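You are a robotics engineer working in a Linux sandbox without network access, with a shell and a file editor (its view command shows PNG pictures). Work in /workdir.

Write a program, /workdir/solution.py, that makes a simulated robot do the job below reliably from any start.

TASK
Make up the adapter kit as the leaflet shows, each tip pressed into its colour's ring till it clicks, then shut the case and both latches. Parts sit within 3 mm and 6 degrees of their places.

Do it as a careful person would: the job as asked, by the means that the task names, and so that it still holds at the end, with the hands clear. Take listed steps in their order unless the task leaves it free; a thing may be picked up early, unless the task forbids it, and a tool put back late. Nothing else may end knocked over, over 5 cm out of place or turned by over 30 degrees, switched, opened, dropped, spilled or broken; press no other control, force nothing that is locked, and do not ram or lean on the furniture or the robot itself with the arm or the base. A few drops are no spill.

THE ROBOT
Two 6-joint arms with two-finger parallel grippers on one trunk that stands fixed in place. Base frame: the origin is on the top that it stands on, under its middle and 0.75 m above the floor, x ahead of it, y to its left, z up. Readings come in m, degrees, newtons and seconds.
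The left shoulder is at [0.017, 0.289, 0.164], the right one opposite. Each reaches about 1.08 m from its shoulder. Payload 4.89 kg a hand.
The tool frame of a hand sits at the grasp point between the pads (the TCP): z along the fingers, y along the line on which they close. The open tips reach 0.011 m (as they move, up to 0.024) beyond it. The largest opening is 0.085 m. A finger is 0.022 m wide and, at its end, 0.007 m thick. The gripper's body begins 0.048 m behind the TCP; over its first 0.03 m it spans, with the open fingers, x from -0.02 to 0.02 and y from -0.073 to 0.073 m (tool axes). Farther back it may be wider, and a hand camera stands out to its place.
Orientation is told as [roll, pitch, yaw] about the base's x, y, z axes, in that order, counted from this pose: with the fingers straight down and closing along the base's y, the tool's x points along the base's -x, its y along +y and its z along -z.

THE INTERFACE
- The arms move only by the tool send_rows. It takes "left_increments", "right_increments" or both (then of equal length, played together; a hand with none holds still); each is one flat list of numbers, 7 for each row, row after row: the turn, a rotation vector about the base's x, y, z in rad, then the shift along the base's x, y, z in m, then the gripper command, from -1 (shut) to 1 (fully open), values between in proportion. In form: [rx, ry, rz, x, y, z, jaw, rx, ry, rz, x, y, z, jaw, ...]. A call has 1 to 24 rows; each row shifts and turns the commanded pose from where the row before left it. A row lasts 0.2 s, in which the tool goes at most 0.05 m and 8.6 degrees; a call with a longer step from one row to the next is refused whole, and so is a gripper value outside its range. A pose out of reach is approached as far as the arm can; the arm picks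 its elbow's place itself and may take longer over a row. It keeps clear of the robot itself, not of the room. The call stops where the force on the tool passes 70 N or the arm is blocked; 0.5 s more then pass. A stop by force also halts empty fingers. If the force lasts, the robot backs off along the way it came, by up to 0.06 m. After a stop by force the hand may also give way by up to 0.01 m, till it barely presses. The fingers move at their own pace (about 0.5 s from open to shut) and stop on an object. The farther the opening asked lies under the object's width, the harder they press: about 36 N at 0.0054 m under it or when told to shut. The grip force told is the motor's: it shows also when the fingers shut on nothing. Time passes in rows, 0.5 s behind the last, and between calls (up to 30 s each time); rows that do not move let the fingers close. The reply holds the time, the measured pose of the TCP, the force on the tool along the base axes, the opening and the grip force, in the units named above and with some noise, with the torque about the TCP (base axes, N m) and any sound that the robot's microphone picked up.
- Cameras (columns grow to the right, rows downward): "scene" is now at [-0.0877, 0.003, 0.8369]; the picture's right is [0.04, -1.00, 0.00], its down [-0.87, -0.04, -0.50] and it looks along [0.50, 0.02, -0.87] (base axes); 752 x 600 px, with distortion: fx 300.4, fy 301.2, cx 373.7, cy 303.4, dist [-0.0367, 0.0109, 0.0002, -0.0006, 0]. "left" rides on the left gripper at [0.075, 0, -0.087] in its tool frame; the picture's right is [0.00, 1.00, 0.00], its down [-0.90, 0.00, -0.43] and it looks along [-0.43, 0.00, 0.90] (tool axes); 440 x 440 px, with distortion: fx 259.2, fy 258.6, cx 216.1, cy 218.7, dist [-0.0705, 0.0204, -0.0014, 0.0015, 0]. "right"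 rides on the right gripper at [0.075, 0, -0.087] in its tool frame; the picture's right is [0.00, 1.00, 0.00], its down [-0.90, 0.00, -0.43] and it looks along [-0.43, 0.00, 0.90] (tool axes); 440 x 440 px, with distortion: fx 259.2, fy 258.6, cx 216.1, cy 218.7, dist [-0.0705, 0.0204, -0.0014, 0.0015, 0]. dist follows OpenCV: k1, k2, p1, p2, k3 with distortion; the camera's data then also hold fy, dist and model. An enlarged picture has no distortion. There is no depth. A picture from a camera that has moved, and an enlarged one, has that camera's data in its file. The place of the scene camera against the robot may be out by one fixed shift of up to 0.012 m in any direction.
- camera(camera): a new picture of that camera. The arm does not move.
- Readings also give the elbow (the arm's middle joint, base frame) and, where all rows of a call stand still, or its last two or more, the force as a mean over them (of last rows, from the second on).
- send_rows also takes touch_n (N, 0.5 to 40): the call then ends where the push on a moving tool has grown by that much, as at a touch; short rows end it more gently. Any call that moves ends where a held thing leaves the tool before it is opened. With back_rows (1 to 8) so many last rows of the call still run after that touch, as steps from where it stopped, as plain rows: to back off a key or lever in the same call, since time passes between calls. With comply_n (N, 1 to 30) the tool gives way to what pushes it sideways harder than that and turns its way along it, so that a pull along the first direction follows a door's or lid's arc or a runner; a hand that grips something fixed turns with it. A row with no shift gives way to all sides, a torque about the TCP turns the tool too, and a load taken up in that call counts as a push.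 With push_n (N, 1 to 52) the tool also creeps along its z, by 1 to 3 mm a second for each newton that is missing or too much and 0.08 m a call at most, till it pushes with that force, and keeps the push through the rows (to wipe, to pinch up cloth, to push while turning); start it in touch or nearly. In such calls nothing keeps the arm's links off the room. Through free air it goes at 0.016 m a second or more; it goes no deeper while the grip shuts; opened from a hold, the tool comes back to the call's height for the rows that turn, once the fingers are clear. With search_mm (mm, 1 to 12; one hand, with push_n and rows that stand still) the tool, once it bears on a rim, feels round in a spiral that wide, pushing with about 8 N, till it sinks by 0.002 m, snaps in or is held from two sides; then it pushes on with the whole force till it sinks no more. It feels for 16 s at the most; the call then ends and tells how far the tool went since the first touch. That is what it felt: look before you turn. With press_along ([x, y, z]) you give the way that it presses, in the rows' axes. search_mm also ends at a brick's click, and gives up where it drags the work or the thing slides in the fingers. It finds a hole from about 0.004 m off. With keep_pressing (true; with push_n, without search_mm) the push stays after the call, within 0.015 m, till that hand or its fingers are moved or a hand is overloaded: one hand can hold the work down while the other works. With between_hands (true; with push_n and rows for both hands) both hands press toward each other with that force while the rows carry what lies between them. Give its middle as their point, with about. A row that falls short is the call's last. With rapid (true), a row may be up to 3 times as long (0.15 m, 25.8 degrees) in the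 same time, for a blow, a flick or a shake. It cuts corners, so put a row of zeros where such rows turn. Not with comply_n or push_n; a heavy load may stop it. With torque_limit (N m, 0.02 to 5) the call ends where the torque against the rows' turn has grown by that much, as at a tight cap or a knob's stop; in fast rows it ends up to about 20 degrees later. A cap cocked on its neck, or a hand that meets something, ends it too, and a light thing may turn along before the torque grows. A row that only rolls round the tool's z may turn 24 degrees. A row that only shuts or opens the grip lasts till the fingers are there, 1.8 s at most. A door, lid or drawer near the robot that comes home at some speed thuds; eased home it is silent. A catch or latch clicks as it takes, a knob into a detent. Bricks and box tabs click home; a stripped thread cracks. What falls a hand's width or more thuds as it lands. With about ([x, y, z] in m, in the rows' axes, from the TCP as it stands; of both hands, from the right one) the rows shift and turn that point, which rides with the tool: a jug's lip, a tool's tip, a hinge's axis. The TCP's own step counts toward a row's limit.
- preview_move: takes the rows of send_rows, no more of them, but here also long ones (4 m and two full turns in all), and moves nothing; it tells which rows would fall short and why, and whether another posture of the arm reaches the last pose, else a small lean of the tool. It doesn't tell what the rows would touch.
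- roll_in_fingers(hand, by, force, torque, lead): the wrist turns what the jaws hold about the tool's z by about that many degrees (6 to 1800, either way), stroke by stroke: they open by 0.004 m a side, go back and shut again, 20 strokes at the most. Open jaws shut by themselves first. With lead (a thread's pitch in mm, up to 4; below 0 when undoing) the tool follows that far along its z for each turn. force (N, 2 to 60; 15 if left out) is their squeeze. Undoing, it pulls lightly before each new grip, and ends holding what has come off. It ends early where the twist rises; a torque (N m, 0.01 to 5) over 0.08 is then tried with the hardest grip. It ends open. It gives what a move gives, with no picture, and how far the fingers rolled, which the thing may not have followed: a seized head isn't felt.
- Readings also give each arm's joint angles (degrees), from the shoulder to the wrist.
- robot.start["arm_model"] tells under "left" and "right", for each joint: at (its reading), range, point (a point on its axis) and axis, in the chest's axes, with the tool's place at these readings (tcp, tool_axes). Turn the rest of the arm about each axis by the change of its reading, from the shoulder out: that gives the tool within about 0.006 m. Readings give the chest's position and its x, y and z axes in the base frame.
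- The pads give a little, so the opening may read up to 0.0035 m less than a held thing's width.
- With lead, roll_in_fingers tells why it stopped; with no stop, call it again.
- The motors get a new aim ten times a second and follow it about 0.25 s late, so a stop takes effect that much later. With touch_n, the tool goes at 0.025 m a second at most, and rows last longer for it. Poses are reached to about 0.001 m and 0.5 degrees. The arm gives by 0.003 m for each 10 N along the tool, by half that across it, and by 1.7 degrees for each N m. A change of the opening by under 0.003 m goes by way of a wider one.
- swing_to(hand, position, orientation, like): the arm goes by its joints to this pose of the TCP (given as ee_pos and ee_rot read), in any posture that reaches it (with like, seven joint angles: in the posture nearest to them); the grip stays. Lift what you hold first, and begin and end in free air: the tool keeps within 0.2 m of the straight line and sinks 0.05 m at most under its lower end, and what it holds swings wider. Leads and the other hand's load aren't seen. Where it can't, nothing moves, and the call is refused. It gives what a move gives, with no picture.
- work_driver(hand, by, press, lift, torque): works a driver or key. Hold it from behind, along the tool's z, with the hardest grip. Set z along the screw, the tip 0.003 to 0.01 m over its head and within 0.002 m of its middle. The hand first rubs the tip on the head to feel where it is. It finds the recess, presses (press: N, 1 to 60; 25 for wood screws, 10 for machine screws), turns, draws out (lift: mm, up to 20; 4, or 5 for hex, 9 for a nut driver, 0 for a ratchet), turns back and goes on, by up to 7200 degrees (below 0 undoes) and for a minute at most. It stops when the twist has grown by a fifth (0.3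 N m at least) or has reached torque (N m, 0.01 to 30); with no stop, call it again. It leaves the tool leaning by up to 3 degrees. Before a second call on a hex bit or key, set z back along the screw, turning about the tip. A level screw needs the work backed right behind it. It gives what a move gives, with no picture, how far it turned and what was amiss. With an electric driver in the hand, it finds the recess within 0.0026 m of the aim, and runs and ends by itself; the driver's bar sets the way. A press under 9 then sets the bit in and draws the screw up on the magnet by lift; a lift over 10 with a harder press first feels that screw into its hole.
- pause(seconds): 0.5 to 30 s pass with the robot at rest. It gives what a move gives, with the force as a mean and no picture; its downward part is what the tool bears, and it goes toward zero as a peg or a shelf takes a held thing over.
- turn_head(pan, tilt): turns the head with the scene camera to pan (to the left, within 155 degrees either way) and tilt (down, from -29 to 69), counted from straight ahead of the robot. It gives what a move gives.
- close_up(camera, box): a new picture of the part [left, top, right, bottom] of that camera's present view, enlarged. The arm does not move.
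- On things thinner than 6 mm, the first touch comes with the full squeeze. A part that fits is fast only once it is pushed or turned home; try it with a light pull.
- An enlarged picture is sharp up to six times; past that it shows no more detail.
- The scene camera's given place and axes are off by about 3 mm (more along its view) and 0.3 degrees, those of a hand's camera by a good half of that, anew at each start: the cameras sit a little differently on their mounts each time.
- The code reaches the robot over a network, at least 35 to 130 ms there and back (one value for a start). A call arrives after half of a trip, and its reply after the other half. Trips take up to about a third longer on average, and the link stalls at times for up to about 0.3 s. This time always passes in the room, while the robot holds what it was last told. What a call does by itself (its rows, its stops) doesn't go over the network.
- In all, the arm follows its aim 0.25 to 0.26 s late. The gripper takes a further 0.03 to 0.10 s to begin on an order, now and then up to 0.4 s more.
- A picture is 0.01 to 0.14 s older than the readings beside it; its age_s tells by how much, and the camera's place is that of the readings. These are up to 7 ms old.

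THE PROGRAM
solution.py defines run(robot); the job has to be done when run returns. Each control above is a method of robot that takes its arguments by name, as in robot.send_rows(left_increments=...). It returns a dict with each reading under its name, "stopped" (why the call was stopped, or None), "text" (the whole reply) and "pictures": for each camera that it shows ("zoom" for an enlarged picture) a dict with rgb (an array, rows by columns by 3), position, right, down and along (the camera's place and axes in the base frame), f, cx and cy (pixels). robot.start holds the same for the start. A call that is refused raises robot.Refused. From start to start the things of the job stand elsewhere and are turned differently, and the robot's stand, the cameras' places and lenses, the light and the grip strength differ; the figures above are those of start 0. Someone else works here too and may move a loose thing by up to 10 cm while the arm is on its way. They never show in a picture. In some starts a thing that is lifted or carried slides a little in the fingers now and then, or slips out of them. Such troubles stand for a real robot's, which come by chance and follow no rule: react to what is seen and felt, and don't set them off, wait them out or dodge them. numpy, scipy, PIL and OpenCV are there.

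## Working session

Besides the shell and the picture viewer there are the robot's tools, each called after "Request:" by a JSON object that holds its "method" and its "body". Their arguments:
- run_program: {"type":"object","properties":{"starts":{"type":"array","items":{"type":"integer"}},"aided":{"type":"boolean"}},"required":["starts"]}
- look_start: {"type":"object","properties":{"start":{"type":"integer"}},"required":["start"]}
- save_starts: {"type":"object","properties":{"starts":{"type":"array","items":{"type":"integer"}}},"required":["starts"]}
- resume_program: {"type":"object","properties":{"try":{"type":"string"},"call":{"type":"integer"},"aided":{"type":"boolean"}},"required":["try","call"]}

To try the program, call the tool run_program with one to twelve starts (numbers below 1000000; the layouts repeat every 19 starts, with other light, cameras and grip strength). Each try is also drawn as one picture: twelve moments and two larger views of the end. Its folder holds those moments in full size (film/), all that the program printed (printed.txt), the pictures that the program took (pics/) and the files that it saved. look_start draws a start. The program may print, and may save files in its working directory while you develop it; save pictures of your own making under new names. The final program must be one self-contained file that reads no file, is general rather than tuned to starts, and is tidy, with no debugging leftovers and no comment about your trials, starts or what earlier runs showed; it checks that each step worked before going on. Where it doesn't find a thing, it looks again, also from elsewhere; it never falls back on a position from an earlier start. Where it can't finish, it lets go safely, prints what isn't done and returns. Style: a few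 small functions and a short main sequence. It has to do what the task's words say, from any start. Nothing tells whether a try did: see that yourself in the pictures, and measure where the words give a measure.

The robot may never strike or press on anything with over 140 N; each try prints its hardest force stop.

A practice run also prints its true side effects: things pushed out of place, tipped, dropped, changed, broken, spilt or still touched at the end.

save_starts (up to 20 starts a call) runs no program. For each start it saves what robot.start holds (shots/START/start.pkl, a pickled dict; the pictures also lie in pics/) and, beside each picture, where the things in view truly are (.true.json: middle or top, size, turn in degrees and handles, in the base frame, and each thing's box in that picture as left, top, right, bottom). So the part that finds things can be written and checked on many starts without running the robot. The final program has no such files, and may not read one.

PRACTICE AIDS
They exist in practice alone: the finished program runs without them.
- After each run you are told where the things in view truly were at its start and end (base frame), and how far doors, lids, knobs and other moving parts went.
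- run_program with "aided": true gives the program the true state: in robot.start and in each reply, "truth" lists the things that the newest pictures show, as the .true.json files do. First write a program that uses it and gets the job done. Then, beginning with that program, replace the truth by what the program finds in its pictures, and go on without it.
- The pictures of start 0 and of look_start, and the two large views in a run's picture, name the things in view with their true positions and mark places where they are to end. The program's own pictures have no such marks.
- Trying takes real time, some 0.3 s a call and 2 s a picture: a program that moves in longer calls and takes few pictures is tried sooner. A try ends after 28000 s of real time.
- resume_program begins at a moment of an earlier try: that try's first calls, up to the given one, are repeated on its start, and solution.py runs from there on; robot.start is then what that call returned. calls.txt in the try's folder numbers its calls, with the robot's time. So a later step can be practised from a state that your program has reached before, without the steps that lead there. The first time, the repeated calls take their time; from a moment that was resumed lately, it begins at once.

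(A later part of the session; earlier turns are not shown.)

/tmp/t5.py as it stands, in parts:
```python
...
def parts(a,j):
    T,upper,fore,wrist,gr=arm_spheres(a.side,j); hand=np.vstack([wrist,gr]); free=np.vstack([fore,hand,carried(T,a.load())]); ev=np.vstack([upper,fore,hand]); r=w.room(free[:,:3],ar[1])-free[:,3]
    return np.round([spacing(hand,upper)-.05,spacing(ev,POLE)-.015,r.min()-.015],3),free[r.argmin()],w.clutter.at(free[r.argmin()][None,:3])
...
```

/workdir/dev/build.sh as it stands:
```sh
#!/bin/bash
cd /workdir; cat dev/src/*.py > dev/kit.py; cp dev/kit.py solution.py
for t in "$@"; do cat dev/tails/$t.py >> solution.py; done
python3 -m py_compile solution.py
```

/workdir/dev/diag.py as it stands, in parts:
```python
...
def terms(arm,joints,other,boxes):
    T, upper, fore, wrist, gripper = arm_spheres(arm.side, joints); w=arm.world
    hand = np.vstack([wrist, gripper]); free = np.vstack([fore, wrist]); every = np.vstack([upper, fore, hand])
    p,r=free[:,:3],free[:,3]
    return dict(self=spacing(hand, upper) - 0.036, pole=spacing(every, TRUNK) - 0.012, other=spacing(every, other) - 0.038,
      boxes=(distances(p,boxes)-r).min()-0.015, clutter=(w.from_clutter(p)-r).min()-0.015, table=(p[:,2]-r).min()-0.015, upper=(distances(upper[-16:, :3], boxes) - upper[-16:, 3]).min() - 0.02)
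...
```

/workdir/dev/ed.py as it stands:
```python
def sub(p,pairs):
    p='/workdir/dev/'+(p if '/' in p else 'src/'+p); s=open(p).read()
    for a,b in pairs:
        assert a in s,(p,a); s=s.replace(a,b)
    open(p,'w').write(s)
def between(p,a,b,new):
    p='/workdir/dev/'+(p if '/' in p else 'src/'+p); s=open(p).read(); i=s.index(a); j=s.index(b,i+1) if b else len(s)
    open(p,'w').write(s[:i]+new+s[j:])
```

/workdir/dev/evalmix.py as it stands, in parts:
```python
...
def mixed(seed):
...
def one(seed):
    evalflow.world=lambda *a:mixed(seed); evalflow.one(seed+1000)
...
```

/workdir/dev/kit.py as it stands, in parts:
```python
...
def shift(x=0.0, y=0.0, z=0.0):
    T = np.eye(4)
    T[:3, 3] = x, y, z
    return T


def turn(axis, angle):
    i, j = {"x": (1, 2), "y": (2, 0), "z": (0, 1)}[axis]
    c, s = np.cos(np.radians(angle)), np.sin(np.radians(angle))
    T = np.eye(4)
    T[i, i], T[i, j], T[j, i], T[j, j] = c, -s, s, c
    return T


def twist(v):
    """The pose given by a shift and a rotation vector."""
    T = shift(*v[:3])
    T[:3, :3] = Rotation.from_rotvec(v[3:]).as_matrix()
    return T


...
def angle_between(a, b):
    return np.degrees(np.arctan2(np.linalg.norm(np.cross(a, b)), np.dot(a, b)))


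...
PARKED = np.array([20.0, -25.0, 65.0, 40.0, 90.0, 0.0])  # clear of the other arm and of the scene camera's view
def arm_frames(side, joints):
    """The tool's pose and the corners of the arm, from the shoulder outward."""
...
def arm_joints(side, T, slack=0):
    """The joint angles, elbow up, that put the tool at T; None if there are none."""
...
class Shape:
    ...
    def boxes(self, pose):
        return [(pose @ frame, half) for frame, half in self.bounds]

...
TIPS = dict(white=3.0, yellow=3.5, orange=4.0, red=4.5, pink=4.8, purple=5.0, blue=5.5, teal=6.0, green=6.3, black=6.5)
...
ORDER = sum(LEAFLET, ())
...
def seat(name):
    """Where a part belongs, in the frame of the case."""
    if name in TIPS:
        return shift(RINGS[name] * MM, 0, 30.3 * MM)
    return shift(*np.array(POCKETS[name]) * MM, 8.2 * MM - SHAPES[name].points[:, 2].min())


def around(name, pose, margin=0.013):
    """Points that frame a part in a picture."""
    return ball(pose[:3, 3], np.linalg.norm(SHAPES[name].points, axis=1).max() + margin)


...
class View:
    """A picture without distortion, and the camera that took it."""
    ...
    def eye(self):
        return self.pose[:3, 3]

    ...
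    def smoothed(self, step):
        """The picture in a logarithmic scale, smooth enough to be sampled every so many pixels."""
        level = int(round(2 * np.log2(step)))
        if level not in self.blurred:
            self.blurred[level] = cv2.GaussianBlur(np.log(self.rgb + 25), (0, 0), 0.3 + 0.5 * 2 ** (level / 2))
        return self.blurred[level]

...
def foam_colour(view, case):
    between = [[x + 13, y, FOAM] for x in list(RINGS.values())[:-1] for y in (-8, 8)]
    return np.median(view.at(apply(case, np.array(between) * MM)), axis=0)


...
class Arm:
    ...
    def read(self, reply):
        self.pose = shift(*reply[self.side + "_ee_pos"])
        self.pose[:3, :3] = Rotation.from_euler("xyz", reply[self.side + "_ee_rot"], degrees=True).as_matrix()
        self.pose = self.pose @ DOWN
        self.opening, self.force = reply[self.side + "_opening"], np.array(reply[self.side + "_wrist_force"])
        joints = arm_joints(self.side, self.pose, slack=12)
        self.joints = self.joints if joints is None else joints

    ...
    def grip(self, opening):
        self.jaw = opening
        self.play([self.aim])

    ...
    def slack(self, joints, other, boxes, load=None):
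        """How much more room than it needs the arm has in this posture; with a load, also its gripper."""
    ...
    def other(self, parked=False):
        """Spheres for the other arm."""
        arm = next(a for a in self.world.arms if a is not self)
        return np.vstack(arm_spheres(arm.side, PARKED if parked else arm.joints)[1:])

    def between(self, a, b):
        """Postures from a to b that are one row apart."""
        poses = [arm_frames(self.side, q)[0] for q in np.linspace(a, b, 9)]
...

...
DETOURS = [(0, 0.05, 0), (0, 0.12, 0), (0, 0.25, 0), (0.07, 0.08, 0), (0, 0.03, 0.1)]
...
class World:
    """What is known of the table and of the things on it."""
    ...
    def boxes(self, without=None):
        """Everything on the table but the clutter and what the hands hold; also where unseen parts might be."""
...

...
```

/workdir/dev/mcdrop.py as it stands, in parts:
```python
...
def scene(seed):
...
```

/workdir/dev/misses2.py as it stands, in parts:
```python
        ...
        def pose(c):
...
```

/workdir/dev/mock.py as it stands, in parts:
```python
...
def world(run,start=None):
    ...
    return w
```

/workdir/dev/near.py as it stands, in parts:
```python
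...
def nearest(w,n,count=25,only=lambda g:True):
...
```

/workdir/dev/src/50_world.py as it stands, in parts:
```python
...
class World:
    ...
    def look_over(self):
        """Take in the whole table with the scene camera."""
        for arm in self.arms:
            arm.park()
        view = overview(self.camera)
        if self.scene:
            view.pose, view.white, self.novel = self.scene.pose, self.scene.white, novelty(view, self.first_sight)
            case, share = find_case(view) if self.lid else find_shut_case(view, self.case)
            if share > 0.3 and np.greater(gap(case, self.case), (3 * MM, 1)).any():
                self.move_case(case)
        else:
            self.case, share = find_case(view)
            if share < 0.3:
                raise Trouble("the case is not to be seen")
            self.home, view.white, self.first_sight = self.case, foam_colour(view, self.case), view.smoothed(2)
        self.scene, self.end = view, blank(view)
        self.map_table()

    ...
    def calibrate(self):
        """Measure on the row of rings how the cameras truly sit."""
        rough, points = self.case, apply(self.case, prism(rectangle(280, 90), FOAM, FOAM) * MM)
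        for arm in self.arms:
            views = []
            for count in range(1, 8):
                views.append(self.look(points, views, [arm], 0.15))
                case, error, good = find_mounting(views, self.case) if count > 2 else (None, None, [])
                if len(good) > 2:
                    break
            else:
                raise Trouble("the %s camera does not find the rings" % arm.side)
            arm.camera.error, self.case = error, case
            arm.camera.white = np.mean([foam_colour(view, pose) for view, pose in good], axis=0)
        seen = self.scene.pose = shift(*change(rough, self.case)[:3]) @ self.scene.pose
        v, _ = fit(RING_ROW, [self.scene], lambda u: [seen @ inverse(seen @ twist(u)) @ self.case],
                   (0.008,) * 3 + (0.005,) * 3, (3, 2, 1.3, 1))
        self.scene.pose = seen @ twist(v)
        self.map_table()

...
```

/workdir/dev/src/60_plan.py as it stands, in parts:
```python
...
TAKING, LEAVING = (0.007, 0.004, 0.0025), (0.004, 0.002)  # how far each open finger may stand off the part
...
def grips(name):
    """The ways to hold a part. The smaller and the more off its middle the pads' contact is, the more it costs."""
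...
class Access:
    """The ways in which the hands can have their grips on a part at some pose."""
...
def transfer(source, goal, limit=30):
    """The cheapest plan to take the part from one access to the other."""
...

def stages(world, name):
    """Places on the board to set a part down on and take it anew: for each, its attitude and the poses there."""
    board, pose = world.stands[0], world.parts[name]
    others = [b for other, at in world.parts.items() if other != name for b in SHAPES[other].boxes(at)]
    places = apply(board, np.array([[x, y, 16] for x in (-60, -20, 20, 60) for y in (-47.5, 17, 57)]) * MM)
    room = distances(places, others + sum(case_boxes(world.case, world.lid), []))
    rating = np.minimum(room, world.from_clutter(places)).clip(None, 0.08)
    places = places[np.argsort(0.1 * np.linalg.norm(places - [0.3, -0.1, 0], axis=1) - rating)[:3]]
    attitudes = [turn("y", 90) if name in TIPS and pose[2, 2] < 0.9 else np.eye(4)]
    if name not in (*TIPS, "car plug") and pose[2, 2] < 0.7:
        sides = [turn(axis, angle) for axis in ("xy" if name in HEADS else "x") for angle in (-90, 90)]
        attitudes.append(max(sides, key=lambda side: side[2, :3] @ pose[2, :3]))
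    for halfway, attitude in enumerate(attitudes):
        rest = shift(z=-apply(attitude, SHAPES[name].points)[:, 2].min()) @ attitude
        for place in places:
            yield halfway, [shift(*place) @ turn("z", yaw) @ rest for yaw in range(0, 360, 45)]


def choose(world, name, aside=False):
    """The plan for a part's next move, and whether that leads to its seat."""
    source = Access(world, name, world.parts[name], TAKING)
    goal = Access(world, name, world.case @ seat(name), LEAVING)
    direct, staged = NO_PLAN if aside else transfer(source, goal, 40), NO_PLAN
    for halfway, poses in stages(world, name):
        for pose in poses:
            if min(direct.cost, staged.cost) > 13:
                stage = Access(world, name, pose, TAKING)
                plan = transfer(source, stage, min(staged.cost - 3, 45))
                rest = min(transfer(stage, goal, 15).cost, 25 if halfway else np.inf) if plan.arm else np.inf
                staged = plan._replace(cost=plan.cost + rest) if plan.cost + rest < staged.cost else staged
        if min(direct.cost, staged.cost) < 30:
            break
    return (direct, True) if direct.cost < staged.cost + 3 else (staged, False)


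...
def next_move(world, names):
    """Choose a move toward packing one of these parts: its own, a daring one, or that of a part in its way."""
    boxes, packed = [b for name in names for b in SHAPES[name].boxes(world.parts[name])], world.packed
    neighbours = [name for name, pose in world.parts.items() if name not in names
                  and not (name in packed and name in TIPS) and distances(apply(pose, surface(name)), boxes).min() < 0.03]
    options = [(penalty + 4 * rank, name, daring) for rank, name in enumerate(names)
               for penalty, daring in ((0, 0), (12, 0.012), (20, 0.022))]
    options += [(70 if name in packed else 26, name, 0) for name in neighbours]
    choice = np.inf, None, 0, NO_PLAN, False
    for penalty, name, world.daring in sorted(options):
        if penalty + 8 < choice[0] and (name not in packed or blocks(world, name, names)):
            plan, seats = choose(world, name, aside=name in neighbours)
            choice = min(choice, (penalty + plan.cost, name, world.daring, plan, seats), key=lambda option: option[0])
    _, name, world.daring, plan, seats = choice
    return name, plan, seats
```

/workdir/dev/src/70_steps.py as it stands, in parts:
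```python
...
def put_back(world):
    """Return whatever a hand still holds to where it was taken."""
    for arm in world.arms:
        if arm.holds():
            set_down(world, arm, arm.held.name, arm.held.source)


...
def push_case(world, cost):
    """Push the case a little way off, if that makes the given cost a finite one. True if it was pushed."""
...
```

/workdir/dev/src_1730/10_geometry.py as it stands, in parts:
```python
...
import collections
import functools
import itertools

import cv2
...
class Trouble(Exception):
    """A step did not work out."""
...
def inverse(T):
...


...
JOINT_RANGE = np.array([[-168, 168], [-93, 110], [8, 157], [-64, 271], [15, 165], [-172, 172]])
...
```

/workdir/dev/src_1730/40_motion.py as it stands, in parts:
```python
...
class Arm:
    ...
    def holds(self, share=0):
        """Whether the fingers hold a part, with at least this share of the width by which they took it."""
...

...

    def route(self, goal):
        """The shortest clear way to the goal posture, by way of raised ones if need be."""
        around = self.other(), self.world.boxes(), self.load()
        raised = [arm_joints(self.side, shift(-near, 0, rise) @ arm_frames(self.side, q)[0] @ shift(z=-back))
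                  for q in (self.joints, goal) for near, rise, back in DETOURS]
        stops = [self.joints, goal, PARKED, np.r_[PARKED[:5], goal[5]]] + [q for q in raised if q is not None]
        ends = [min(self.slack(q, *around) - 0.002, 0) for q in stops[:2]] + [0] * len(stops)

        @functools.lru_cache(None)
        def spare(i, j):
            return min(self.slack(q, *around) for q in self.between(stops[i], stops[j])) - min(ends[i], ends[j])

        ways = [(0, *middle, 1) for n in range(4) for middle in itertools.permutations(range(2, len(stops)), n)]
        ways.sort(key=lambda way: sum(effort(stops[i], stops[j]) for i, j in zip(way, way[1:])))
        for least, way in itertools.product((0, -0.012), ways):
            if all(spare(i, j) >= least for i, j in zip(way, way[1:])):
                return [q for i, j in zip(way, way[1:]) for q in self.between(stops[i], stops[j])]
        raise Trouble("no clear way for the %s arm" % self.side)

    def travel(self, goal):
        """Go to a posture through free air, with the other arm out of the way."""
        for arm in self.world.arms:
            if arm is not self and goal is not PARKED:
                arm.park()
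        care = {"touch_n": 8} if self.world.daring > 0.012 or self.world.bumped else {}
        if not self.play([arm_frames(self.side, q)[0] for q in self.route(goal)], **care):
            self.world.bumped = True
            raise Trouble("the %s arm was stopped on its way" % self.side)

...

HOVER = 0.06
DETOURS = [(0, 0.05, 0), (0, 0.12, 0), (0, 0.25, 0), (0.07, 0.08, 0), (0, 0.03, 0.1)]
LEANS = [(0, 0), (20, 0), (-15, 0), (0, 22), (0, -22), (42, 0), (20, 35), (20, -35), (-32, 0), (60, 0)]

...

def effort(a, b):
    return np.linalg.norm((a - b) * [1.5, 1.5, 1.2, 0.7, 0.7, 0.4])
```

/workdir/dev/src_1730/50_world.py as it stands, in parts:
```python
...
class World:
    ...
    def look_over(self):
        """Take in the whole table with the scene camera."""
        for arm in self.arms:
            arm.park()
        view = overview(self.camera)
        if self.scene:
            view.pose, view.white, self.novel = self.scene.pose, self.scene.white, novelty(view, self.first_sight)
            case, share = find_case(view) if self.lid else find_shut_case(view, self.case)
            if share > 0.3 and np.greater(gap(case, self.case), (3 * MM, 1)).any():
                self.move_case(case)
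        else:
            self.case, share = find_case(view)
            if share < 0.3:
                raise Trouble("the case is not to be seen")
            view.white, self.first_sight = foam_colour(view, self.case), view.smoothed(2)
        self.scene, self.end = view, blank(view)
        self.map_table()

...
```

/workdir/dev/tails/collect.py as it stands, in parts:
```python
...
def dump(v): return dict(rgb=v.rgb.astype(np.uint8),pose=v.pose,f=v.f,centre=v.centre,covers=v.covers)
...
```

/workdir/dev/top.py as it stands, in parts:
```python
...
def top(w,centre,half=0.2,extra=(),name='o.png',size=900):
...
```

```bash
cd /workdir/dev; awk 'length>120{print FILENAME":"FNR": "$0}' src/*.py; python3 - <<'E'
import ast,re,glob
src=''.join(open(f).read() for f in sorted(glob.glob('src/*.py')))
names=set()
for n in ast.walk(ast.parse(src)):
    if isinstance(n,(ast.FunctionDef,ast.ClassDef)): names.add(n.name)
    if isinstance(n,ast.Name) and isinstance(n.ctx,ast.Store): names.add(n.id)
    if isinstance(n,ast.Attribute) and isinstance(n.ctx,ast.Store): names.add(n.attr)
    if isinstance(n,ast.alias): names.add((n.asname or n.name))
print([n for n in names if len(re.findall(r'\b'+re.escape(n)+r'\b',src))<2]); print(len(src.splitlines()))
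E
sleep 480; tail -n +26 /tmp/mix.txt
```

```text
src/20_kit.py:16:     rim = np.vstack([circle(corner, *centre)[6 * k:6 * k + 7] for k, centre in enumerate(centres)]) if corner else centres
src/20_kit.py:71:                              for inset, z in ((0, 9), (0.9, 11.1), (3, 12))]), prism(rectangle(9.5, 32.6), -10.8, 11.8)),
src/34_find.py:59:         warp = cv2.getPerspectiveTransform(np.float32(view.project(apply(frame, np.c_[near * pitch, [0] * 4]))), np.float32(near))
src/50_world.py:159:         return rate(name, pose, [view], covers) > 0.45 * TYPICAL[kind(name)] and alike(name, pose, self.parts[name], within, 5)
src/50_world.py:175:                 points = points[(apart > 0.03) & (hidden(view.eye, points, lid) | ~view.inside(view.project(points), 20))]
src/60_plan.py:31:     points = np.vstack([np.linspace(*edge, int(np.linalg.norm(edge[1] - edge[0]) / 0.002) + 2) for edge in np.vstack(edges)])
src/60_plan.py:70:                 found += [grip] + [g for axis, angle in turns for s in (-1, 1) for g in askew(name, grip, pivot, axis, s * angle)]
src/60_plan.py:77:     return np.vstack([skin(fingers[:2] + fingers[3:5], 4 * MM), skin(fingers[2::3], 7 * MM), skin(palm_boxes(opening), 0.013)])
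src/60_plan.py:82:     return np.array([[x, s * (opening / 2 + y), fingertip(opening), 1] for x in (-0.011, 0.011) for y in (0, 0.0075) for s in (-1, 1)])
src/60_plan.py:210:                   and not (name in packed and name in TIPS) and distances(apply(pose, surface(name)), boxes).min() < 0.03]
src/70_steps.py:211:         room = min(distances(shell, loose + stand_boxes(*world.stands)).min(), world.from_clutter(shell * [1, 1, 0.1]).min())
[]
1828
1022 cpu 248s rows 479+1445 calls 238 {'look_over': 1, 'there is no way to get at: red': 4, "FAILED ['red']": 1}
1026 cpu 130s rows 528+1839 calls 288 {'look_over': 1}
1027 cpu 50s rows 503+1617 calls 265 {}
1029 cpu 46s rows 425+1699 calls 260 {}
1028 cpu 82s rows 669+1938 calls 295 {'no clear way for the left arm': 4, "FAILED ['US', 'AU']": 1}
1030 cpu 53s rows 474+1792 calls 272 {}
1031 cpu 55s rows 480+1896 calls 294 {}
1033 cpu 39s rows 528+1716 calls 274 {}
1032 cpu 72s rows 509+2100 calls 312 {}
1034 cpu 32s rows 501+1614 calls 260 {}
1036 cpu 34s rows 503+1666 calls 270 {}
1035 cpu 135s rows 503+2131 calls 320 {'look_over': 1}
1037 cpu 107s rows 485+1641 calls 263 {'look_over': 1}
```

```bash
cd /workdir/dev; export OMP_NUM_THREADS=1; ./build.sh full dbg; cat diag.py; cat > t1.py <<'E'
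import evalmix,evalflow,kit,sys
from top import *
R=Arm.route
def route(s,goal):
    try: return R(s,goal)
    except Trouble:
        w=s.world; print('from',np.round(s.joints),np.round(s.pose[:3,3],3),'to',np.round(goal),np.round(arm_frames(s.side,goal)[0][:3,3],3),s.held and s.held.name,w.daring,flush=True)
        c=w.clutter; import os; os.makedirs('/workdir/runs/off/t',exist_ok=True)
        pickle.dump(dict(case=w.case,parts=w.parts,stands=w.stands,clutter=(c.rgb,c.pose,c.f,c.centre),side=s.side,joints=s.joints,goal=goal,held=s.held,jaw=s.jaw,daring=w.daring),open(f'/workdir/runs/off/t/{sys.argv[1]}.pkl','wb')); os._exit(0)
Arm.route=route
evalmix.one(int(sys.argv[1]))
E
python3 t1.py 28; python3 t1.py 9
```

```text
import sys
from mock import *
def terms(arm,joints,other,boxes):
    T, upper, fore, wrist, gripper = arm_spheres(arm.side, joints); w=arm.world
    hand = np.vstack([wrist, gripper]); free = np.vstack([fore, wrist]); every = np.vstack([upper, fore, hand])
    p,r=free[:,:3],free[:,3]
    return dict(self=spacing(hand, upper) - 0.036, pole=spacing(every, TRUNK) - 0.012, other=spacing(every, other) - 0.038,
      boxes=(distances(p,boxes)-r).min()-0.015, clutter=(w.from_clutter(p)-r).min()-0.015, table=(p[:,2]-r).min()-0.015, upper=(distances(upper[-16:, :3], boxes) - upper[-16:, 3]).min() - 0.02)
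def diag(w,n,A,ks=None,fingers=True):
    for arm in w.arms:
        res=[]; other=arm.other(parked=True); tot=ik=0
        for k,sp in np.argwhere(np.isfinite(A.leaning)):
            if ks is not None and k not in ks: continue
            tot+=1
            tool=A.poses[sp]@grips(n)[k].tool; lo,hi=arm_joints(arm.side,tool),arm_joints(arm.side,above(tool))
            if lo is None or hi is None: continue
            ik+=1
            if fingers and A.fingers(tool,grips(n)[k].width,A.poses[sp])[0]==np.inf: continue
            a,b=terms(arm,lo,other,A.boxes),terms(arm,hi,other,A.boxes); t={x:min(a[x],b[x]) for x in a}; key=min(t,key=t.get)
            res.append((round(t[key]*1000),key,round(angle_between(tool[:3,2],[0,0,-1]))))
        res.sort(reverse=True); seen=[]
        for r in res:
            if r[1:] not in [x[1:] for x in seen]: seen.append(r)
        print('  ',arm.side,tot,'ik',ik,'fingers',len(res),seen[:5])
if __name__=='__main__':
  for a in sys.argv[1:]:
    s,n=a.split(':'); s=int(s); w=world(f'off/{s}',s)
    for m in ORDER[:ORDER.index(n)]: w.parts[m]=w.case@seat(m); w.packed.append(m)
    print(s,n,np.round(w.parts[n][:3,3]*1000),round(heading(w.parts[n])),np.round(w.parts[n][:3,2],2)); diag(w,n,Access(w,n,w.parts[n],(0.007,0.004,0.0025)))
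from [ 67.  33.  81.  90. 109. 143.] [ 0.238 -0.143  0.115] to [  32.   11.  112.   95.   81. -165.] [0.292 0.073 0.107] US 0
from [ 69.  40.  72.  73. 113. 154.] [ 0.225 -0.129  0.101] to [   9.    6.  123.   91.   63. -149.] [0.315 0.131 0.11 ] pink 0
```

```bash
cd /workdir/dev; export OMP_NUM_THREADS=1; cat > t2.py <<'E'
from diag import *
def load(n):
    D=pickle.load(open(f'/workdir/runs/off/t/{n}.pkl','rb')); w=world('off/9',9); w.case,w.parts,w.stands,w.clutter=D['case'],D['parts'],D['stands'],View(*D['clutter'])
    a=w.arms[0]; a.joints,a.held,a.jaw=D['joints'],D['held'],D['jaw']; return w,a,D['goal']
if __name__=='__main__':
  for n in (28,9):
    w,a,goal=load(n); around=a.other(),w.boxes(),a.load()
    raised = [arm_joints(a.side, shift(-near, 0, rise) @ arm_frames(a.side, q)[0] @ shift(z=-back)) for q in (a.joints, goal) for near, rise, back in DETOURS]
    stops=[a.joints,goal,PARKED,np.r_[PARKED[:5],goal[5]]]+[q for q in raised if q is not None]
    for i,q in enumerate(stops): print(i,np.round(q),round(a.slack(q,*around)*1000),{k:round(v*1000) for k,v in terms(a,q,*around[:2]).items() if v<0.02})
    for i,p in enumerate(stops): print(i,[round(1000*min(a.slack(x,*around) for x in a.between(p,q))) if i!=j else 0 for j,q in enumerate(stops)])
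E
python3 t2.py; tail -n +39 /tmp/mix.txt
```

```text
0 [ 67.  33.  81.  90. 109. 143.] -6 {}
1 [  32.   11.  112.   95.   81. -165.] 9 {}
2 [ 20. -25.  65.  40.  90.   0.] 180 {}
3 [  20.  -25.   65.   40.   90. -165.] 180 {}
4 [ 67.  30.  77.  84. 109. 143.] -21 {}
5 [ 67.  28.  70.  74. 109. 143.] -18 {}
6 [ 67.  29.  50.  55. 109. 143.] -82 {'other': -82}
7 [ 73.  28.  76.  79. 107. 148.] -14 {}
8 [ 70.  35.  60.  70. 108. 146.] 12 {}
9 [  32.    8.  108.   87.   81. -165.] 55 {}
10 [  32.    4.  101.   76.   81. -165.] 75 {}
11 [  32.    2.   84.   57.   81. -165.] 82 {}
12 [  37.   -0.  112.   84.   79. -160.] 70 {}
13 [  30.   10.   95.   76.   82. -166.] 40 {}
0 [0, -59, -36, -40, -21, -26, -82, -14, 2, -42, -41, -41, -41, -41]
1 [-59, 0, 23, 38, -40, -41, -82, -41, -40, 31, 43, 36, 41, 34]
2 [-36, 9, 0, 180, -27, -18, -82, -19, -26, 55, 75, 82, 70, 40]
3 [-40, 9, 180, 0, -35, -19, -82, -25, -25, 55, 75, 82, 70, 40]
4 [-13, -40, -27, -35, 0, -30, -82, -16, -6, -38, -41, -38, -39, -41]
5 [-26, -41, -5, -19, -30, 0, -82, -22, -12, -40, -23, -23, -27, -24]
6 [-43, -76, -59, -80, -45, -42, 0, -51, -53, -77, -78, -81, -78, -78]
7 [-9, -41, -19, -25, -21, -22, -82, 0, -2, -41, -34, -36, -40, -36]
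8 [-6, -40, -26, -25, -21, -18, -82, -14, 0, -35, -23, -14, -30, -25]
9 [-42, 9, 58, 62, -38, -40, -82, -41, -35, 0, 56, 53, 70, 40]
10 [-41, 9, 77, 83, -41, -23, -82, -34, -23, 55, 0, 76, 70, 40]
11 [-41, 9, 92, 106, -38, -23, -82, -36, -14, 53, 75, 0, 70, 40]
12 [-41, 9, 75, 84, -39, -27, -82, -40, -30, 55, 75, 76, 0, 40]
13 [-41, 9, 42, 45, -41, -24, -82, -36, -25, 41, 56, 46, 61, 0]
0 [ 69.  40.  72.  73. 113. 154.] -12 {}
1 [   9.    6.  123.   91.   63. -149.] 15 {'clutter': 15}
2 [ 20. -25.  65.  40.  90.   0.] 180 {}
3 [  20.  -25.   65.   40.   90. -149.] 180 {}
4 [ 69.  38.  69.  67. 113. 154.] -28 {}
5 [ 69.  36.  62.  58. 113. 154.] -26 {}
6 [ 69.  36.  42.  39. 113. 154.] -55 {'other': -55}
7 [ 75.  36.  68.  62. 110. 159.] -20 {'other': -1}
8 [ 72.  47.  45.  52. 111. 157.] 25 {}
9 [   9.    2.  119.   83.   63. -149.] 15 {'clutter': 15}
10 [   9.   -3.  112.   71.   63. -149.] 39 {}
11 [   9.   -6.   95.   52.   63. -149.] 78 {}
12 [  11.  -10.  124.   78.   62. -148.] 84 {}
13 [   4.    4.  107.   72.   66. -154.] -6 {'clutter': -6}
0 [0, -60, -38, -41, -28, -34, -55, -20, 1, -58, -51, -40, -53, -59]
1 [-60, 0, 4, 7, -51, -40, -55, -40, -39, 14, 10, 0, 36, -12]
2 [-38, 4, 0, 180, -40, -26, -83, -32, -24, 12, 39, 78, 78, -6]
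3 [-41, 7, 180, 0, -37, -26, -84, -33, -24, 15, 39, 78, 78, -6]
4 [-19, -51, -40, -37, 0, -34, -55, -23, -8, -38, -39, -40, -41, -41]
5 [-34, -40, -20, -23, -34, 0, -55, -33, -9, -40, -36, -25, -36, -38]
6 [-25, -50, -83, -84, -34, -26, 0, -24, -19, -53, -55, -60, -55, -54]
7 [-16, -40, -32, -33, -28, -33, -55, 0, -3, -41, -41, -39, -40, -40]
8 [-12, -39, -24, -24, -28, -26, -55, -20, 0, -40, -34, -23, -38, -38]
9 [-58, 14, 12, 17, -38, -40, -55, -41, -40, 0, 19, 12, 49, -6]
10 [-51, 10, 50, 64, -39, -36, -55, -41, -34, 15, 0, 47, 49, -6]
11 [-40, 0, 86, 85, -40, -26, -60, -39, -23, 12, 39, 0, 65, -6]
12 [-53, 15, 78, 78, -41, -36, -55, -40, -38, 15, 39, 65, 0, -6]
13 [-59, -12, 10, 12, -41, -38, -55, -40, -38, -2, 20, 15, 12, 0]
1039 cpu 27s rows 429+1409 calls 239 {}
1038 cpu 40s rows 492+1683 calls 270 {}
1041 cpu 36s rows 522+1657 calls 258 {}
1040 cpu 52s rows 457+1689 calls 259 {}
1042 cpu 35s rows 558+1663 calls 266 {}
1043 cpu 31s rows 501+1624 calls 250 {}
```

```bash
cd /workdir/dev; export OMP_NUM_THREADS=1
python3 - <<'E'
from ed import sub, between
between('40_motion.py','    def route(self, goal):','    def travel(self','''    def route(self, goal):
        """A clear way to the goal posture: by way of raised postures if need be, or else of random ones."""
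        around, ends = (self.other(), self.world.boxes(), self.load()), [self.joints, goal]
        stops = ends + [PARKED] + [np.r_[PARKED[:5], q[5]] for q in ends]
        stops += [arm_joints(self.side, shift(-near, 0, rise) @ arm_frames(self.side, q)[0] @ shift(z=-back))
                  for q in ends for near, rise, back in DETOURS]
        stops = [q for q in stops if q is not None]
        tight = [min(self.slack(q, *around) - 0.002, 0) for q in ends]

        @functools.lru_cache(None)
        def spare(i, j):
            least = min([tight[k] for k in (i, j) if k < 2], default=0)
            return min(self.slack(q, *around) for q in self.between(stops[i], stops[j])) - least

        for least, more in ((0, 0), (0, 40), (-0.012, 0), (-0.012, 80)):
            tries = (CHANCE.choice(stops, more) + CHANCE.normal(size=(more, 6)) * 14).clip(*JOINT_RANGE.T + [[3], [-3]])
            stops += [q for q in tries if self.slack(q, *around) > 0.01]
            way = shortest(stops, lambda i, j: spare(i, j) >= least)
            if way:
                return [q for a, b in zip(way, way[1:]) for q in self.between(a, b)]
        raise Trouble("no clear way for the %s arm" % self.side)

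''')
sub('40_motion.py',[('''def effort(a, b):
    return np.linalg.norm((a - b) * [1.5, 1.5, 1.2, 0.7, 0.7, 0.4])
''','''def effort(a, b):
    return np.linalg.norm((a - b) * [1.5, 1.5, 1.2, 0.7, 0.7, 0.4])


def shortest(stops, clear):
    """The shortest chain of postures from the first stop to the second whose links are clear; None if none is."""
    queue, reached = [(0, 0, [0])], set()
    while queue:
        _, length, way = heapq.heappop(queue)
        if way[-1] not in reached and (len(way) == 1 or clear(*way[-2:])):
            if way[-1] == 1:
                return [stops[k] for k in way]
            reached.add(way[-1])
            for k, stop in enumerate(stops):
                longer = length + effort(stops[way[-1]], stop) + 1
                heapq.heappush(queue, (longer + effort(stop, stops[1]), longer, way + [k]))
'''),("HOVER = 0.06\n","HOVER = 0.06\nCHANCE = np.random.default_rng(0)\n")])
sub('10_geometry.py',[("import functools\n","import functools\nimport heapq\n")])
sub('70_steps.py',[('''    """Return whatever a hand still holds to where it was taken."""
    for arm in world.arms:
        if arm.holds():
''','''    """Return whatever a hand still holds to where it was taken; it will be taken in another way next time."""
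    for arm in world.arms:
        if arm.holds():
            world.failures.append(arm.held.source.part @ inverse(arm.held.pose))
''')])
E
./build.sh full dbg; cat > t3.py <<'E'
from t2 import *
import time
for n in (28,9,28,9):
    w,a,goal=load(n); t=time.time(); r=a.route(goal); around=a.other(),w.boxes(),a.load()
    print(len(r),round(time.time()-t,1),[round(a.slack(q,*around)*1000) for q in r][:20])
E
python3 t3.py;  tail -n +45 /tmp/mix.txt
```

```text
47 2.5 [2, 6, 12, 4, -1, -5, 8, 31, 60, 64, 66, 63, 51, 46, 50, 55, 61, 66, 62, 60]
52 1.8 [8, 18, 18, 20, 26, 34, 45, 48, 79, 84, 69, 45, 25, 13, 7, 12, 23, 36, 50, 62]
53 2.1 [-4, -4, 1, 13, 24, 21, 20, 19, 17, 16, 18, 21, 26, 30, 35, 40, 45, 51, 56, 62]
65 2.8 [-7, 0, 3, 7, 12, 12, 12, 12, 15, 17, 16, 16, 15, 16, 21, 28, 36, 46, 56, 66]
1044 cpu 29s rows 439+1472 calls 244 {}
1045 cpu 34s rows 547+1514 calls 252 {}
```

```bash
cd /workdir/dev; export OMP_NUM_THREADS=1
python3 - <<'E'
from ed import sub, between
sub('40_motion.py',[('''            tries = (CHANCE.choice(stops, more) + CHANCE.normal(size=(more, 6)) * 14).clip(*JOINT_RANGE.T + [[3], [-3]])
            stops += [q for q in tries if self.slack(q, *around) > 0.01]
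''','''            tries = CHANCE.choice(stops, more) + CHANCE.normal(size=(more, 6)) * 14
            tries = [arm_joints(self.side, arm_frames(self.side, q)[0]) for q in tries]
            stops += [q for q in tries if q is not None and self.slack(q, *around) > 0.01]
''')])
E
./build.sh full dbg; python3 t3.py; cat > t1.py <<'E'
import evalmix
from near import *
from top import top
w=evalmix.mixed(22)
for m in ORDER[:ORDER.index('black')]:
    if m!='red': w.parts[m]=w.case@seat(m); w.clicked.add(m)
print(np.round(w.parts['red'],3)); top(w,w.parts['red'][:3,3]+[0,0.05,0],0.3,size=700); nearest(w,'red',10)
E
python3 t1.py; tail -n +47 /tmp/mix.txt
```

```text
47 3.0 [2, 6, 12, 4, -1, -5, 8, 31, 60, 64, 66, 63, 51, 46, 50, 55, 61, 66, 62, 60]
52 2.0 [8, 18, 18, 20, 26, 34, 45, 48, 79, 84, 69, 45, 25, 13, 7, 12, 23, 36, 50, 62]
53 2.1 [-4, -4, 1, 13, 24, 21, 20, 19, 17, 16, 18, 21, 26, 30, 35, 40, 45, 51, 56, 62]
65 3.2 [-7, 0, 3, 7, 12, 12, 12, 12, 15, 17, 16, 16, 15, 16, 21, 28, 36, 46, 56, 66]
[[-0.     0.027  1.     0.459]
 [-0.     1.    -0.027 -0.149]
 [-1.    -0.     0.     0.006]
 [ 0.     0.     0.     1.   ]]
988
(np.float64(3.5), 27, [11, 20, 24]) 14.7 0.024 [ 0. -0. -1.] 7 [('left', 'clutter', 6), ('right', 'clutter', 7)]
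(np.float64(3.5), 27, [11, 18, 24]) 15.7 0.021 [ 0.2   0.16 -0.97] 17 [('left', 'clutter', 36), ('right', 'clutter', 36)]
(np.float64(3.5), 27, [11, 18, 24]) 15.0 0.021 [ 0. -0. -1.] 5 [('left', 'clutter', 4), ('right', 'clutter', 4)]
(np.float64(3.5), 27, [11, 18, 24]) 11.4 0.021 [ 0. -0. -1.] 9 [('left', 'clutter', 9), ('right', 'clutter', 9)]
(np.float64(3.5), 27, [11, 17, 24]) 18.1 0.019 [ 0.45  0.36 -0.82] 37 [('left', 'clutter', 68), ('right', 'boxes', 68)]
(np.float64(3.5), 27, [11, 17, 24]) 16.2 0.019 [ 0.2   0.16 -0.97] 14 [('left', 'clutter', 34), ('right', 'clutter', 34)]
(np.float64(3.5), 27, [11, 17, 24]) 15.8 0.019 [ 0. -0. -1.] 0 [('left', 'clutter', 1), ('right', 'clutter', 1)]
(np.float64(3.5), 27, [11, 17, 24]) 11.7 0.019 [ 0. -0. -1.] 6 [('left', 'clutter', 6), ('right', 'clutter', 6)]
(np.float64(3.5), 27, [11, 16, 24]) 19.0 0.018 [ 0.45  0.36 -0.82] 34 [('left', 'clutter', 66), ('right', 'boxes', 68)]
(np.float64(3.5), 27, [11, 16, 24]) 17.8 0.016 [ 0.2   0.16 -0.97] 11 [('left', 'clutter', 31), ('right', 'clutter', 31)]
1046 cpu 40s rows 468+1571 calls 263 {}
```

View /workdir/out/o.png

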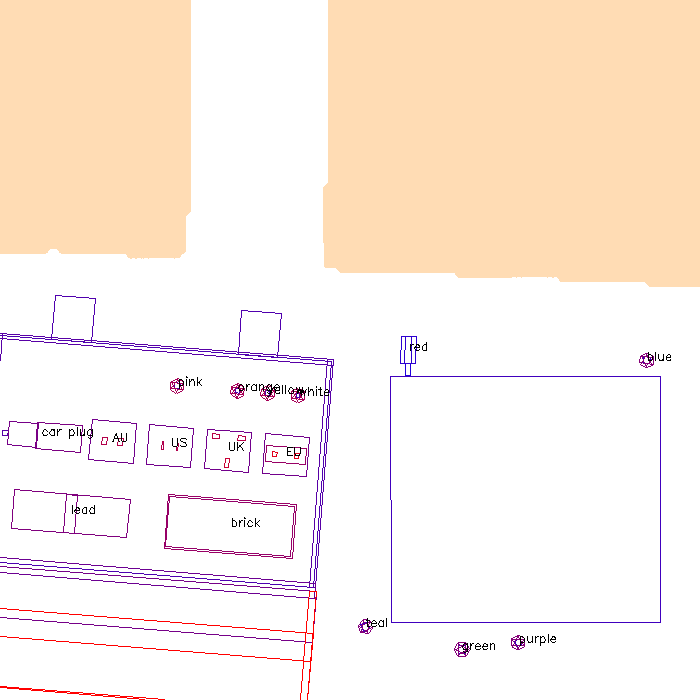

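```bash
cd /workdir/dev; export OMP_NUM_THREADS=1; cat > t1.py <<'E'
import evalmix,time
from near import *
def pl(p): return p.arm and f'{p.cost:.1f} {p.arm.side} {p.grip.cost:.1f}+{p.pick.cost:.1f}+{p.put.cost:.1f} w {p.grip.width} pickz {np.round((p.pick.part@p.grip.tool)[:3,2],2)} putz {np.round((p.put.part@p.grip.tool)[:3,2],2)}'
w=evalmix.mixed(22)
for m in ORDER[:7]: w.parts[m]=w.case@seat(m)
for seated in ([],['pink'],['pink','orange','yellow','white']):
    for m in seated: w.parts[m]=w.case@seat(m); w.clicked.add(m)
    src=Access(w,'red',w.parts['red'],TAKING); goal=Access(w,'red',w.case@seat('red'),LEAVING)
    print(seated,'direct',pl(transfer(src,goal,99)))
    for h,poses in stages(w,'red'):
        print('  ',[round(transfer(Access(w,'red',p,TAKING),goal,99).cost,1) for p in poses])
    p,s=choose(w,'red'); print(pl(p),s)
E
python3 t1.py; tail -n +47 /tmp/mix.txt
```

```text
[] direct None
   [inf, np.float64(8.7), np.float64(8.9), np.float64(10.4), inf, np.float64(8.7), np.float64(7.8), np.float64(10.2)]
   [np.float64(8.7), np.float64(8.6), np.float64(10.0), inf, inf, np.float64(8.7), np.float64(8.7), np.float64(8.4)]
   [inf, np.float64(8.7), np.float64(8.3), np.float64(10.1), np.float64(9.4), np.float64(8.7), np.float64(7.8), np.float64(10.2)]
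12.4 left 1.4+1.4+0.9 w 0.0119 pickz [ 0. -0. -1.] putz [ 0. -0. -1.] False
['pink'] direct None
   [inf, inf, np.float64(9.3), inf, inf, np.float64(9.3), np.float64(7.8), inf]
   [inf, inf, np.float64(9.3), inf, inf, np.float64(7.8), np.float64(7.8), inf]
   [inf, np.float64(8.4), np.float64(10.1), inf, inf, inf, np.float64(9.4), np.float64(8.5)]
13.0 left 1.4+1.4+0.9 w 0.0119 pickz [ 0. -0. -1.] putz [-0.  0. -1.] False
['pink', 'orange', 'yellow', 'white'] direct None
   [inf, inf, inf, inf, inf, inf, np.float64(10.9), inf]
   [inf, inf, inf, inf, inf, np.float64(10.9), np.float64(10.9), inf]
   [inf, np.float64(11.6), inf, inf, inf, inf, inf, np.float64(11.6)]
14.5 left 1.4+1.4+0.9 w 0.0119 pickz [ 0. -0. -1.] putz [ 0.  0. -1.] False
1046 cpu 40s rows 468+1571 calls 263 {}
```

```bash
cd /workdir/dev; export OMP_NUM_THREADS=1; ps aux | grep evalmix | head; cat > t1.py <<'E'
import evalmix,kit,sys,pickle,os,numpy as np
N=kit.next_move; PC=kit.push_case
def nm(w,names):
    r=N(w,names); print(names,'->',r[0],round(r[1].cost,1),r[2],w.daring,flush=True)
    if not r[1].arm: c=w.clutter; os.makedirs('/workdir/runs/off/m',exist_ok=True); pickle.dump(dict(case=w.case,parts=w.parts,stands=w.stands,clutter=(c.rgb,c.pose,c.f,c.centre)),open('/workdir/runs/off/m/world.pkl','wb'))
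    return r
def pc(w,c):
    a=w.case; r=PC(w,c); print('push',r,np.round((w.case-a)[:3,3]*1000),flush=True)
    if not r: os._exit(0)
    return r
kit.next_move=nm; kit.push_case=pc
evalmix.one(int(sys.argv[1]))
E
timeout 500 python3 t1.py 22;  tail -n +47 /tmp/mix.txt
```

```text
agent     4801  0.0  0.0   4320  2680 ?        S    17:35   0:00 grep evalmix
['lead', 'brick'] -> lead 3.1 True 0
['brick'] -> brick 3.3 True 0
['UK', 'EU'] -> UK 3.4 True 0
['EU'] -> EU 3.8 True 0
['US', 'AU'] -> US 4.1 True 0
['AU'] -> AU 11.3 True 0
['car plug'] -> None inf False 0
push True [-42.   3.   0.]
['car plug'] -> car plug 5.6 True 0
['pink', 'red', 'orange', 'yellow', 'white'] -> pink 3.6 True 0
['red', 'orange', 'yellow', 'white'] -> orange 3.5 True 0
['red', 'yellow', 'white'] -> yellow 3.6 True 0
['red', 'white'] -> white 3.5 True 0
['red'] -> None inf False 0
push False [0. 0. 0.]
1046 cpu 40s rows 468+1571 calls 263 {}
1048 cpu 77s rows 473+1868 calls 286 {}
1049 cpu 39s rows 452+1693 calls 259 {}
1050 cpu 47s rows 510+1526 calls 254 {}
```

```bash
cd /workdir/dev; export OMP_NUM_THREADS=1; cat > t1.py <<'E'
import time
from near import *
from top import top
def pl(p): return p.arm and f'{p.cost:.1f} {p.arm.side} {p.grip.cost:.1f}+{p.pick.cost:.1f}+{p.put.cost:.1f} w {p.grip.width} pickz {np.round((p.pick.part@p.grip.tool)[:3,2],2)} putz {np.round((p.put.part@p.grip.tool)[:3,2],2)}'
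w=world('off/m',3); w.clicked=set(TIPS)
for w.daring in (0,0.022):
    src=Access(w,'red',w.parts['red'],TAKING); goal=Access(w,'red',w.case@seat('red'),LEAVING)
    print('direct',pl(transfer(src,goal,99)))
    for h,poses in stages(w,'red'):
        t=time.time(); print('  ',np.round(poses[0][:3,3],2),[round(float(transfer(Access(w,'red',p,TAKING),goal,99).cost),1) for p in poses],time.time()-t)
    t=time.time(); p,s=choose(w,'red'); print(pl(p),s,time.time()-t)
w.daring=0
G=grips('red'); res=[]
for k in range(len(G)):
  for a in w.arms:
    if np.isfinite(goal.leaning[k]).any():
        c=goal.way(k,a)
        if c.cost<99: res.append((round(angle_between(G[k].tool[:3,2],[0,0,-1])),a.side,round(G[k].cost,1),round(c.cost,1),np.round((c.part@G[k].tool)[:3,2],2).tolist(),np.round((c.part@G[k].tool)[:3,0],2).tolist()))
for r in sorted(res)[::-1][:14]: print(r)
E
python3 t1.py; tail -n +51 /tmp/mix.txt
```

```text
direct None
   [ 0.35 -0.19  0.02] [inf, inf, inf, inf, inf, inf, inf, inf] 6.45286750793457
   [ 0.39 -0.19  0.02] [inf, inf, inf, inf, inf, inf, inf, inf] 4.455454587936401
   [ 0.28 -0.19  0.02] [inf, inf, inf, inf, inf, inf, inf, inf] 3.958895444869995
None False 18.032763242721558
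direct None
   [ 0.35 -0.19  0.02] [inf, inf, inf, inf, inf, inf, inf, inf] 6.616426706314087
   [ 0.39 -0.19  0.02] [inf, inf, inf, inf, inf, inf, inf, inf] 4.197537422180176
   [ 0.28 -0.19  0.02] [inf, inf, inf, inf, inf, inf, inf, inf] 3.9763097763061523
None False 17.83816385269165
(60, 'right', np.float64(10.3), np.float64(2.7), [0.07, 0.86, -0.5], [-0.04, -0.5, -0.87])
(60, 'right', np.float64(10.3), np.float64(2.5), [0.16, -0.85, -0.5], [0.09, -0.49, 0.87])
(60, 'right', np.float64(8.4), np.float64(3.2), [-0.07, -0.86, -0.5], [-0.04, -0.5, 0.87])
(60, 'right', np.float64(5.0), np.float64(2.9), [0.07, 0.86, -0.5], [-0.04, -0.5, -0.87])
(60, 'right', np.float64(5.0), np.float64(2.7), [0.16, -0.85, -0.5], [0.09, -0.49, 0.87])
(60, 'right', np.float64(4.0), np.float64(3.5), [0.07, 0.86, -0.5], [-0.04, -0.5, -0.87])
(60, 'right', np.float64(4.0), np.float64(2.9), [-0.07, -0.86, -0.5], [-0.04, -0.5, 0.87])
(60, 'right', np.float64(2.5), np.float64(3.8), [0.07, 0.86, -0.5], [-0.04, -0.5, -0.87])
(60, 'right', np.float64(2.5), np.float64(3.1), [-0.07, -0.86, -0.5], [-0.04, -0.5, 0.87])
(60, 'right', np.float64(1.9), np.float64(7.8), [-0.16, 0.85, -0.5], [0.09, -0.49, -0.87])
(60, 'right', np.float64(1.9), np.float64(3.3), [-0.07, -0.86, -0.5], [-0.04, -0.5, 0.87])
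(60, 'left', np.float64(10.3), np.float64(2.6), [0.07, 0.86, -0.5], [-0.04, -0.5, -0.87])
(60, 'left', np.float64(10.3), np.float64(2.4), [0.07, 0.86, -0.5], [0.04, 0.5, 0.87])
(60, 'left', np.float64(8.4), np.float64(3.7), [-0.07, -0.86, -0.5], [-0.04, -0.5, 0.87])
1051 cpu 57s rows 458+1832 calls 291 {}
1052 cpu 39s rows 486+1755 calls 281 {}
```

```bash
cd /workdir/dev; export OMP_NUM_THREADS=1; pkill -f evalmix; tail -n 5 /tmp/mix.txt
python3 - <<'E'
from ed import sub, between
sub('50_world.py',[("            self.home, view.white, self.first_sight = self.case, foam_colour(view, self.case), view.smoothed(2)\n","            view.white, self.first_sight = foam_colour(view, self.case), view.smoothed(2)\n"),
("        self.scene.pose = seen @ twist(v)\n","        self.scene.pose, self.home = seen @ twist(v), self.case\n")])
sub('60_plan.py',[('''    attitudes = [turn("y", 90) if name in TIPS and pose[2, 2] < 0.9 else np.eye(4)]
''','''    attitudes = [turn("y", 90)] * lying(world, name) + [np.eye(4)]
'''),
('''def stages(world, name):''','''def lying(world, name):
    """Whether this is a tip that does not stand on its pin."""
    return name in TIPS and bool(world.parts[name][2, 2] < 0.9)


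def stages(world, name):'''),
('''    options = [(penalty + 4 * rank, name, daring) for rank, name in enumerate(names)
               for penalty, daring in ((0, 0), (12, 0.012), (20, 0.022))]
''','''    first = any(lying(world, name) for name in names)  # lying tips need the room that the others would take up
    options = [(penalty + 4 * rank + 12 * (first and not lying(world, name)), name, daring)
               for rank, name in enumerate(names) for penalty, daring in ((0, 0), (12, 0.012), (20, 0.022))]
''')])
E
./build.sh full dbg; cat > t1.py <<'E'
import time
from near import *
def pl(p): return p.arm and f'{p.cost:.1f} {p.arm.side} {p.grip.cost:.1f}+{p.pick.cost:.1f}+{p.put.cost:.1f} w {p.grip.width} pickz {np.round((p.pick.part@p.grip.tool)[:3,2],2)} putz {np.round((p.put.part@p.grip.tool)[:3,2],2)} {np.round(p.put.part[:3,2:],2).T}'
w=world('off/m',3); w.clicked=set(TIPS)
t=time.time(); p,s=choose(w,'red'); print(pl(p),s,time.time()-t)
E
python3 t1.py; timeout 520 python3 mcdrop.py 100 124
```

```text
1049 cpu 39s rows 452+1693 calls 259 {}
1050 cpu 47s rows 510+1526 calls 254 {}
1051 cpu 57s rows 458+1832 calls 291 {}
1052 cpu 39s rows 486+1755 calls 281 {}
1053 cpu 51s rows 496+1835 calls 283 {}
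None False 15.393717050552368
100 teal [78. 76.] 16 teal (np.float64(10.3), np.float64(4.6), np.float64(0.035), True, False) 11
101 yellow [-104.  149.] -18 brick (np.float64(0.4), np.float64(2.0), np.float64(0.046), False, False) 13
103 black [60. 75.] -54 black (np.float64(15.6), np.float64(1.9), np.float64(0.021), True, False) 6
102 white [-28. 150.] 164 brick (np.float64(0.4), np.float64(2.1), np.float64(0.046), False, False) 16
104 teal [86. 75.] 25 teal (np.float64(19.0), np.float64(6.7), np.float64(0.018), True, False) 24
105 orange [-22. 149.] 15 brick (np.float64(0.4), np.float64(2.0), np.float64(0.046), False, False) 18
106 black [131.  70.] 111 black (np.float64(2.8), np.float64(2.2), np.float64(0.033), False, False) 3
108 pink [-13.  22.] 98 pink (np.float64(1.5), np.float64(1.3), np.float64(0.0119), False, False) 1
109 black [81. 78.] -64 black (np.float64(5.0), np.float64(5.2), np.float64(0.0119), False, False) 4
110 black [121.  94.] -153 black (np.float64(2.5), np.float64(2.1), np.float64(0.033), False, False) 2
107 red [-128.   90.] -59 red (np.float64(6.1), np.float64(9.6), np.float64(0.033), False, False) 10
112 red [ -0. 140.] -8 red (np.float64(4.6), np.float64(5.8), np.float64(0.0119), False, True) 2
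113 orange [ -1. 105.] 130 orange (np.float64(15.0), np.float64(3.1), np.float64(0.034), True, False) 10
111 white [-81.  23.] -70 white (np.float64(11.4), np.float64(9.2), np.float64(0.021), True, False) 14
115 green [ 11. 108.] -71 green (np.float64(9.6), np.float64(1.7), np.float64(0.035), True, False) 3
114 red [-23.  82.] -144 red (np.float64(8.5), np.float64(12.3), np.float64(0.033), False, False) 12
117 red [ -2. 112.] 125 red (np.float64(13.8), np.float64(2.3), np.float64(0.034), True, False) 8
116 orange [-63. 150.] -7 brick (np.float64(2.4), np.float64(3.2), np.float64(0.046), False, False) 29
118 yellow [-86.  81.] 85 brick (np.float64(0.6), np.float64(1.7), np.float64(0.046), False, False) 26
119 white [-50. 149.] 16 brick (np.float64(1.3), np.float64(2.0), np.float64(0.046), False, False) 16
121 orange [-93. 148.] -172 brick (np.float64(0.9), np.float64(1.7), np.float64(0.046), False, False) 19
122 blue [20. 85.] 75 blue (np.float64(1.4), np.float64(1.8), np.float64(0.0119), False, False) 3
120 yellow [-54.  80.] -155 US (np.float64(1.1), np.float64(1.8), np.float64(0.034), False, False) 29
123 pink [-32.  80.] 70 brick (np.float64(0.4), np.float64(2.0), np.float64(0.046), False, False) 30
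1.0
```

```bash
cd /workdir/dev; export OMP_NUM_THREADS=1
python3 - <<'E'
from ed import sub, between
sub('60_plan.py',[("25 if halfway else np.inf) if plan.arm else np.inf","25 if halfway else 45) if plan.arm else np.inf")])
E
./build.sh full dbg; cat >> t1.py <<'E'
for _ in range(3):
    w.parts['red']=p.put.part; t=time.time(); p,s=choose(w,'red'); print(pl(p),s,time.time()-t)
    if s: break
w=world('off/9b',9); w.clicked=set(TIPS); w.lid=88; kit.print=print
World.look_over=lambda s:None; Arm.lower=lambda self,goal,force,slow=8,beyond=0,L=Arm.lower: L(self,goal,force,slow,0)
t=time.time(); c=w.case; print(push_case(w,lambda:choose(w,'green')[0].cost),np.round((w.case-c)[:3,3]*1000),time.time()-t); print(pl(choose(w,'green')[0]))
E
python3 t1.py
```

```text
48.5 right 1.4+1.3+0.9 w 0.0119 pickz [ 0. -0. -1.] putz [ 0.  0. -1.] [[-0.71  0.71  0.  ]
 [ 0.39 -0.19  0.02]] False 15.134355306625366
9.8 left 2.2+2.2+2.0 w 0.0119 pickz [ 0.35 -0.35 -0.87] putz [-0.43 -0.75 -0.5 ] [[ 0.    0.    1.  ]
 [ 0.35 -0.19  0.04]] False 13.544045448303223
3.5 left 0.6+0.6+2.3 w 0.0119 pickz [ 0.  0. -1.] putz [-0.  0. -1.] [[ 0.   -0.    1.  ]
 [ 0.38  0.03  0.03]] True 0.4717977046966553
True [-41.  11.   0.] 55.77782368659973
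19.3 left 10.1+3.9+1.6 w 0.014 pickz [-0.21 -0.68 -0.71] putz [ 0.23  0.69 -0.69] [[ 0.    0.    1.  ]
 [ 0.28 -0.19  0.04]]
```

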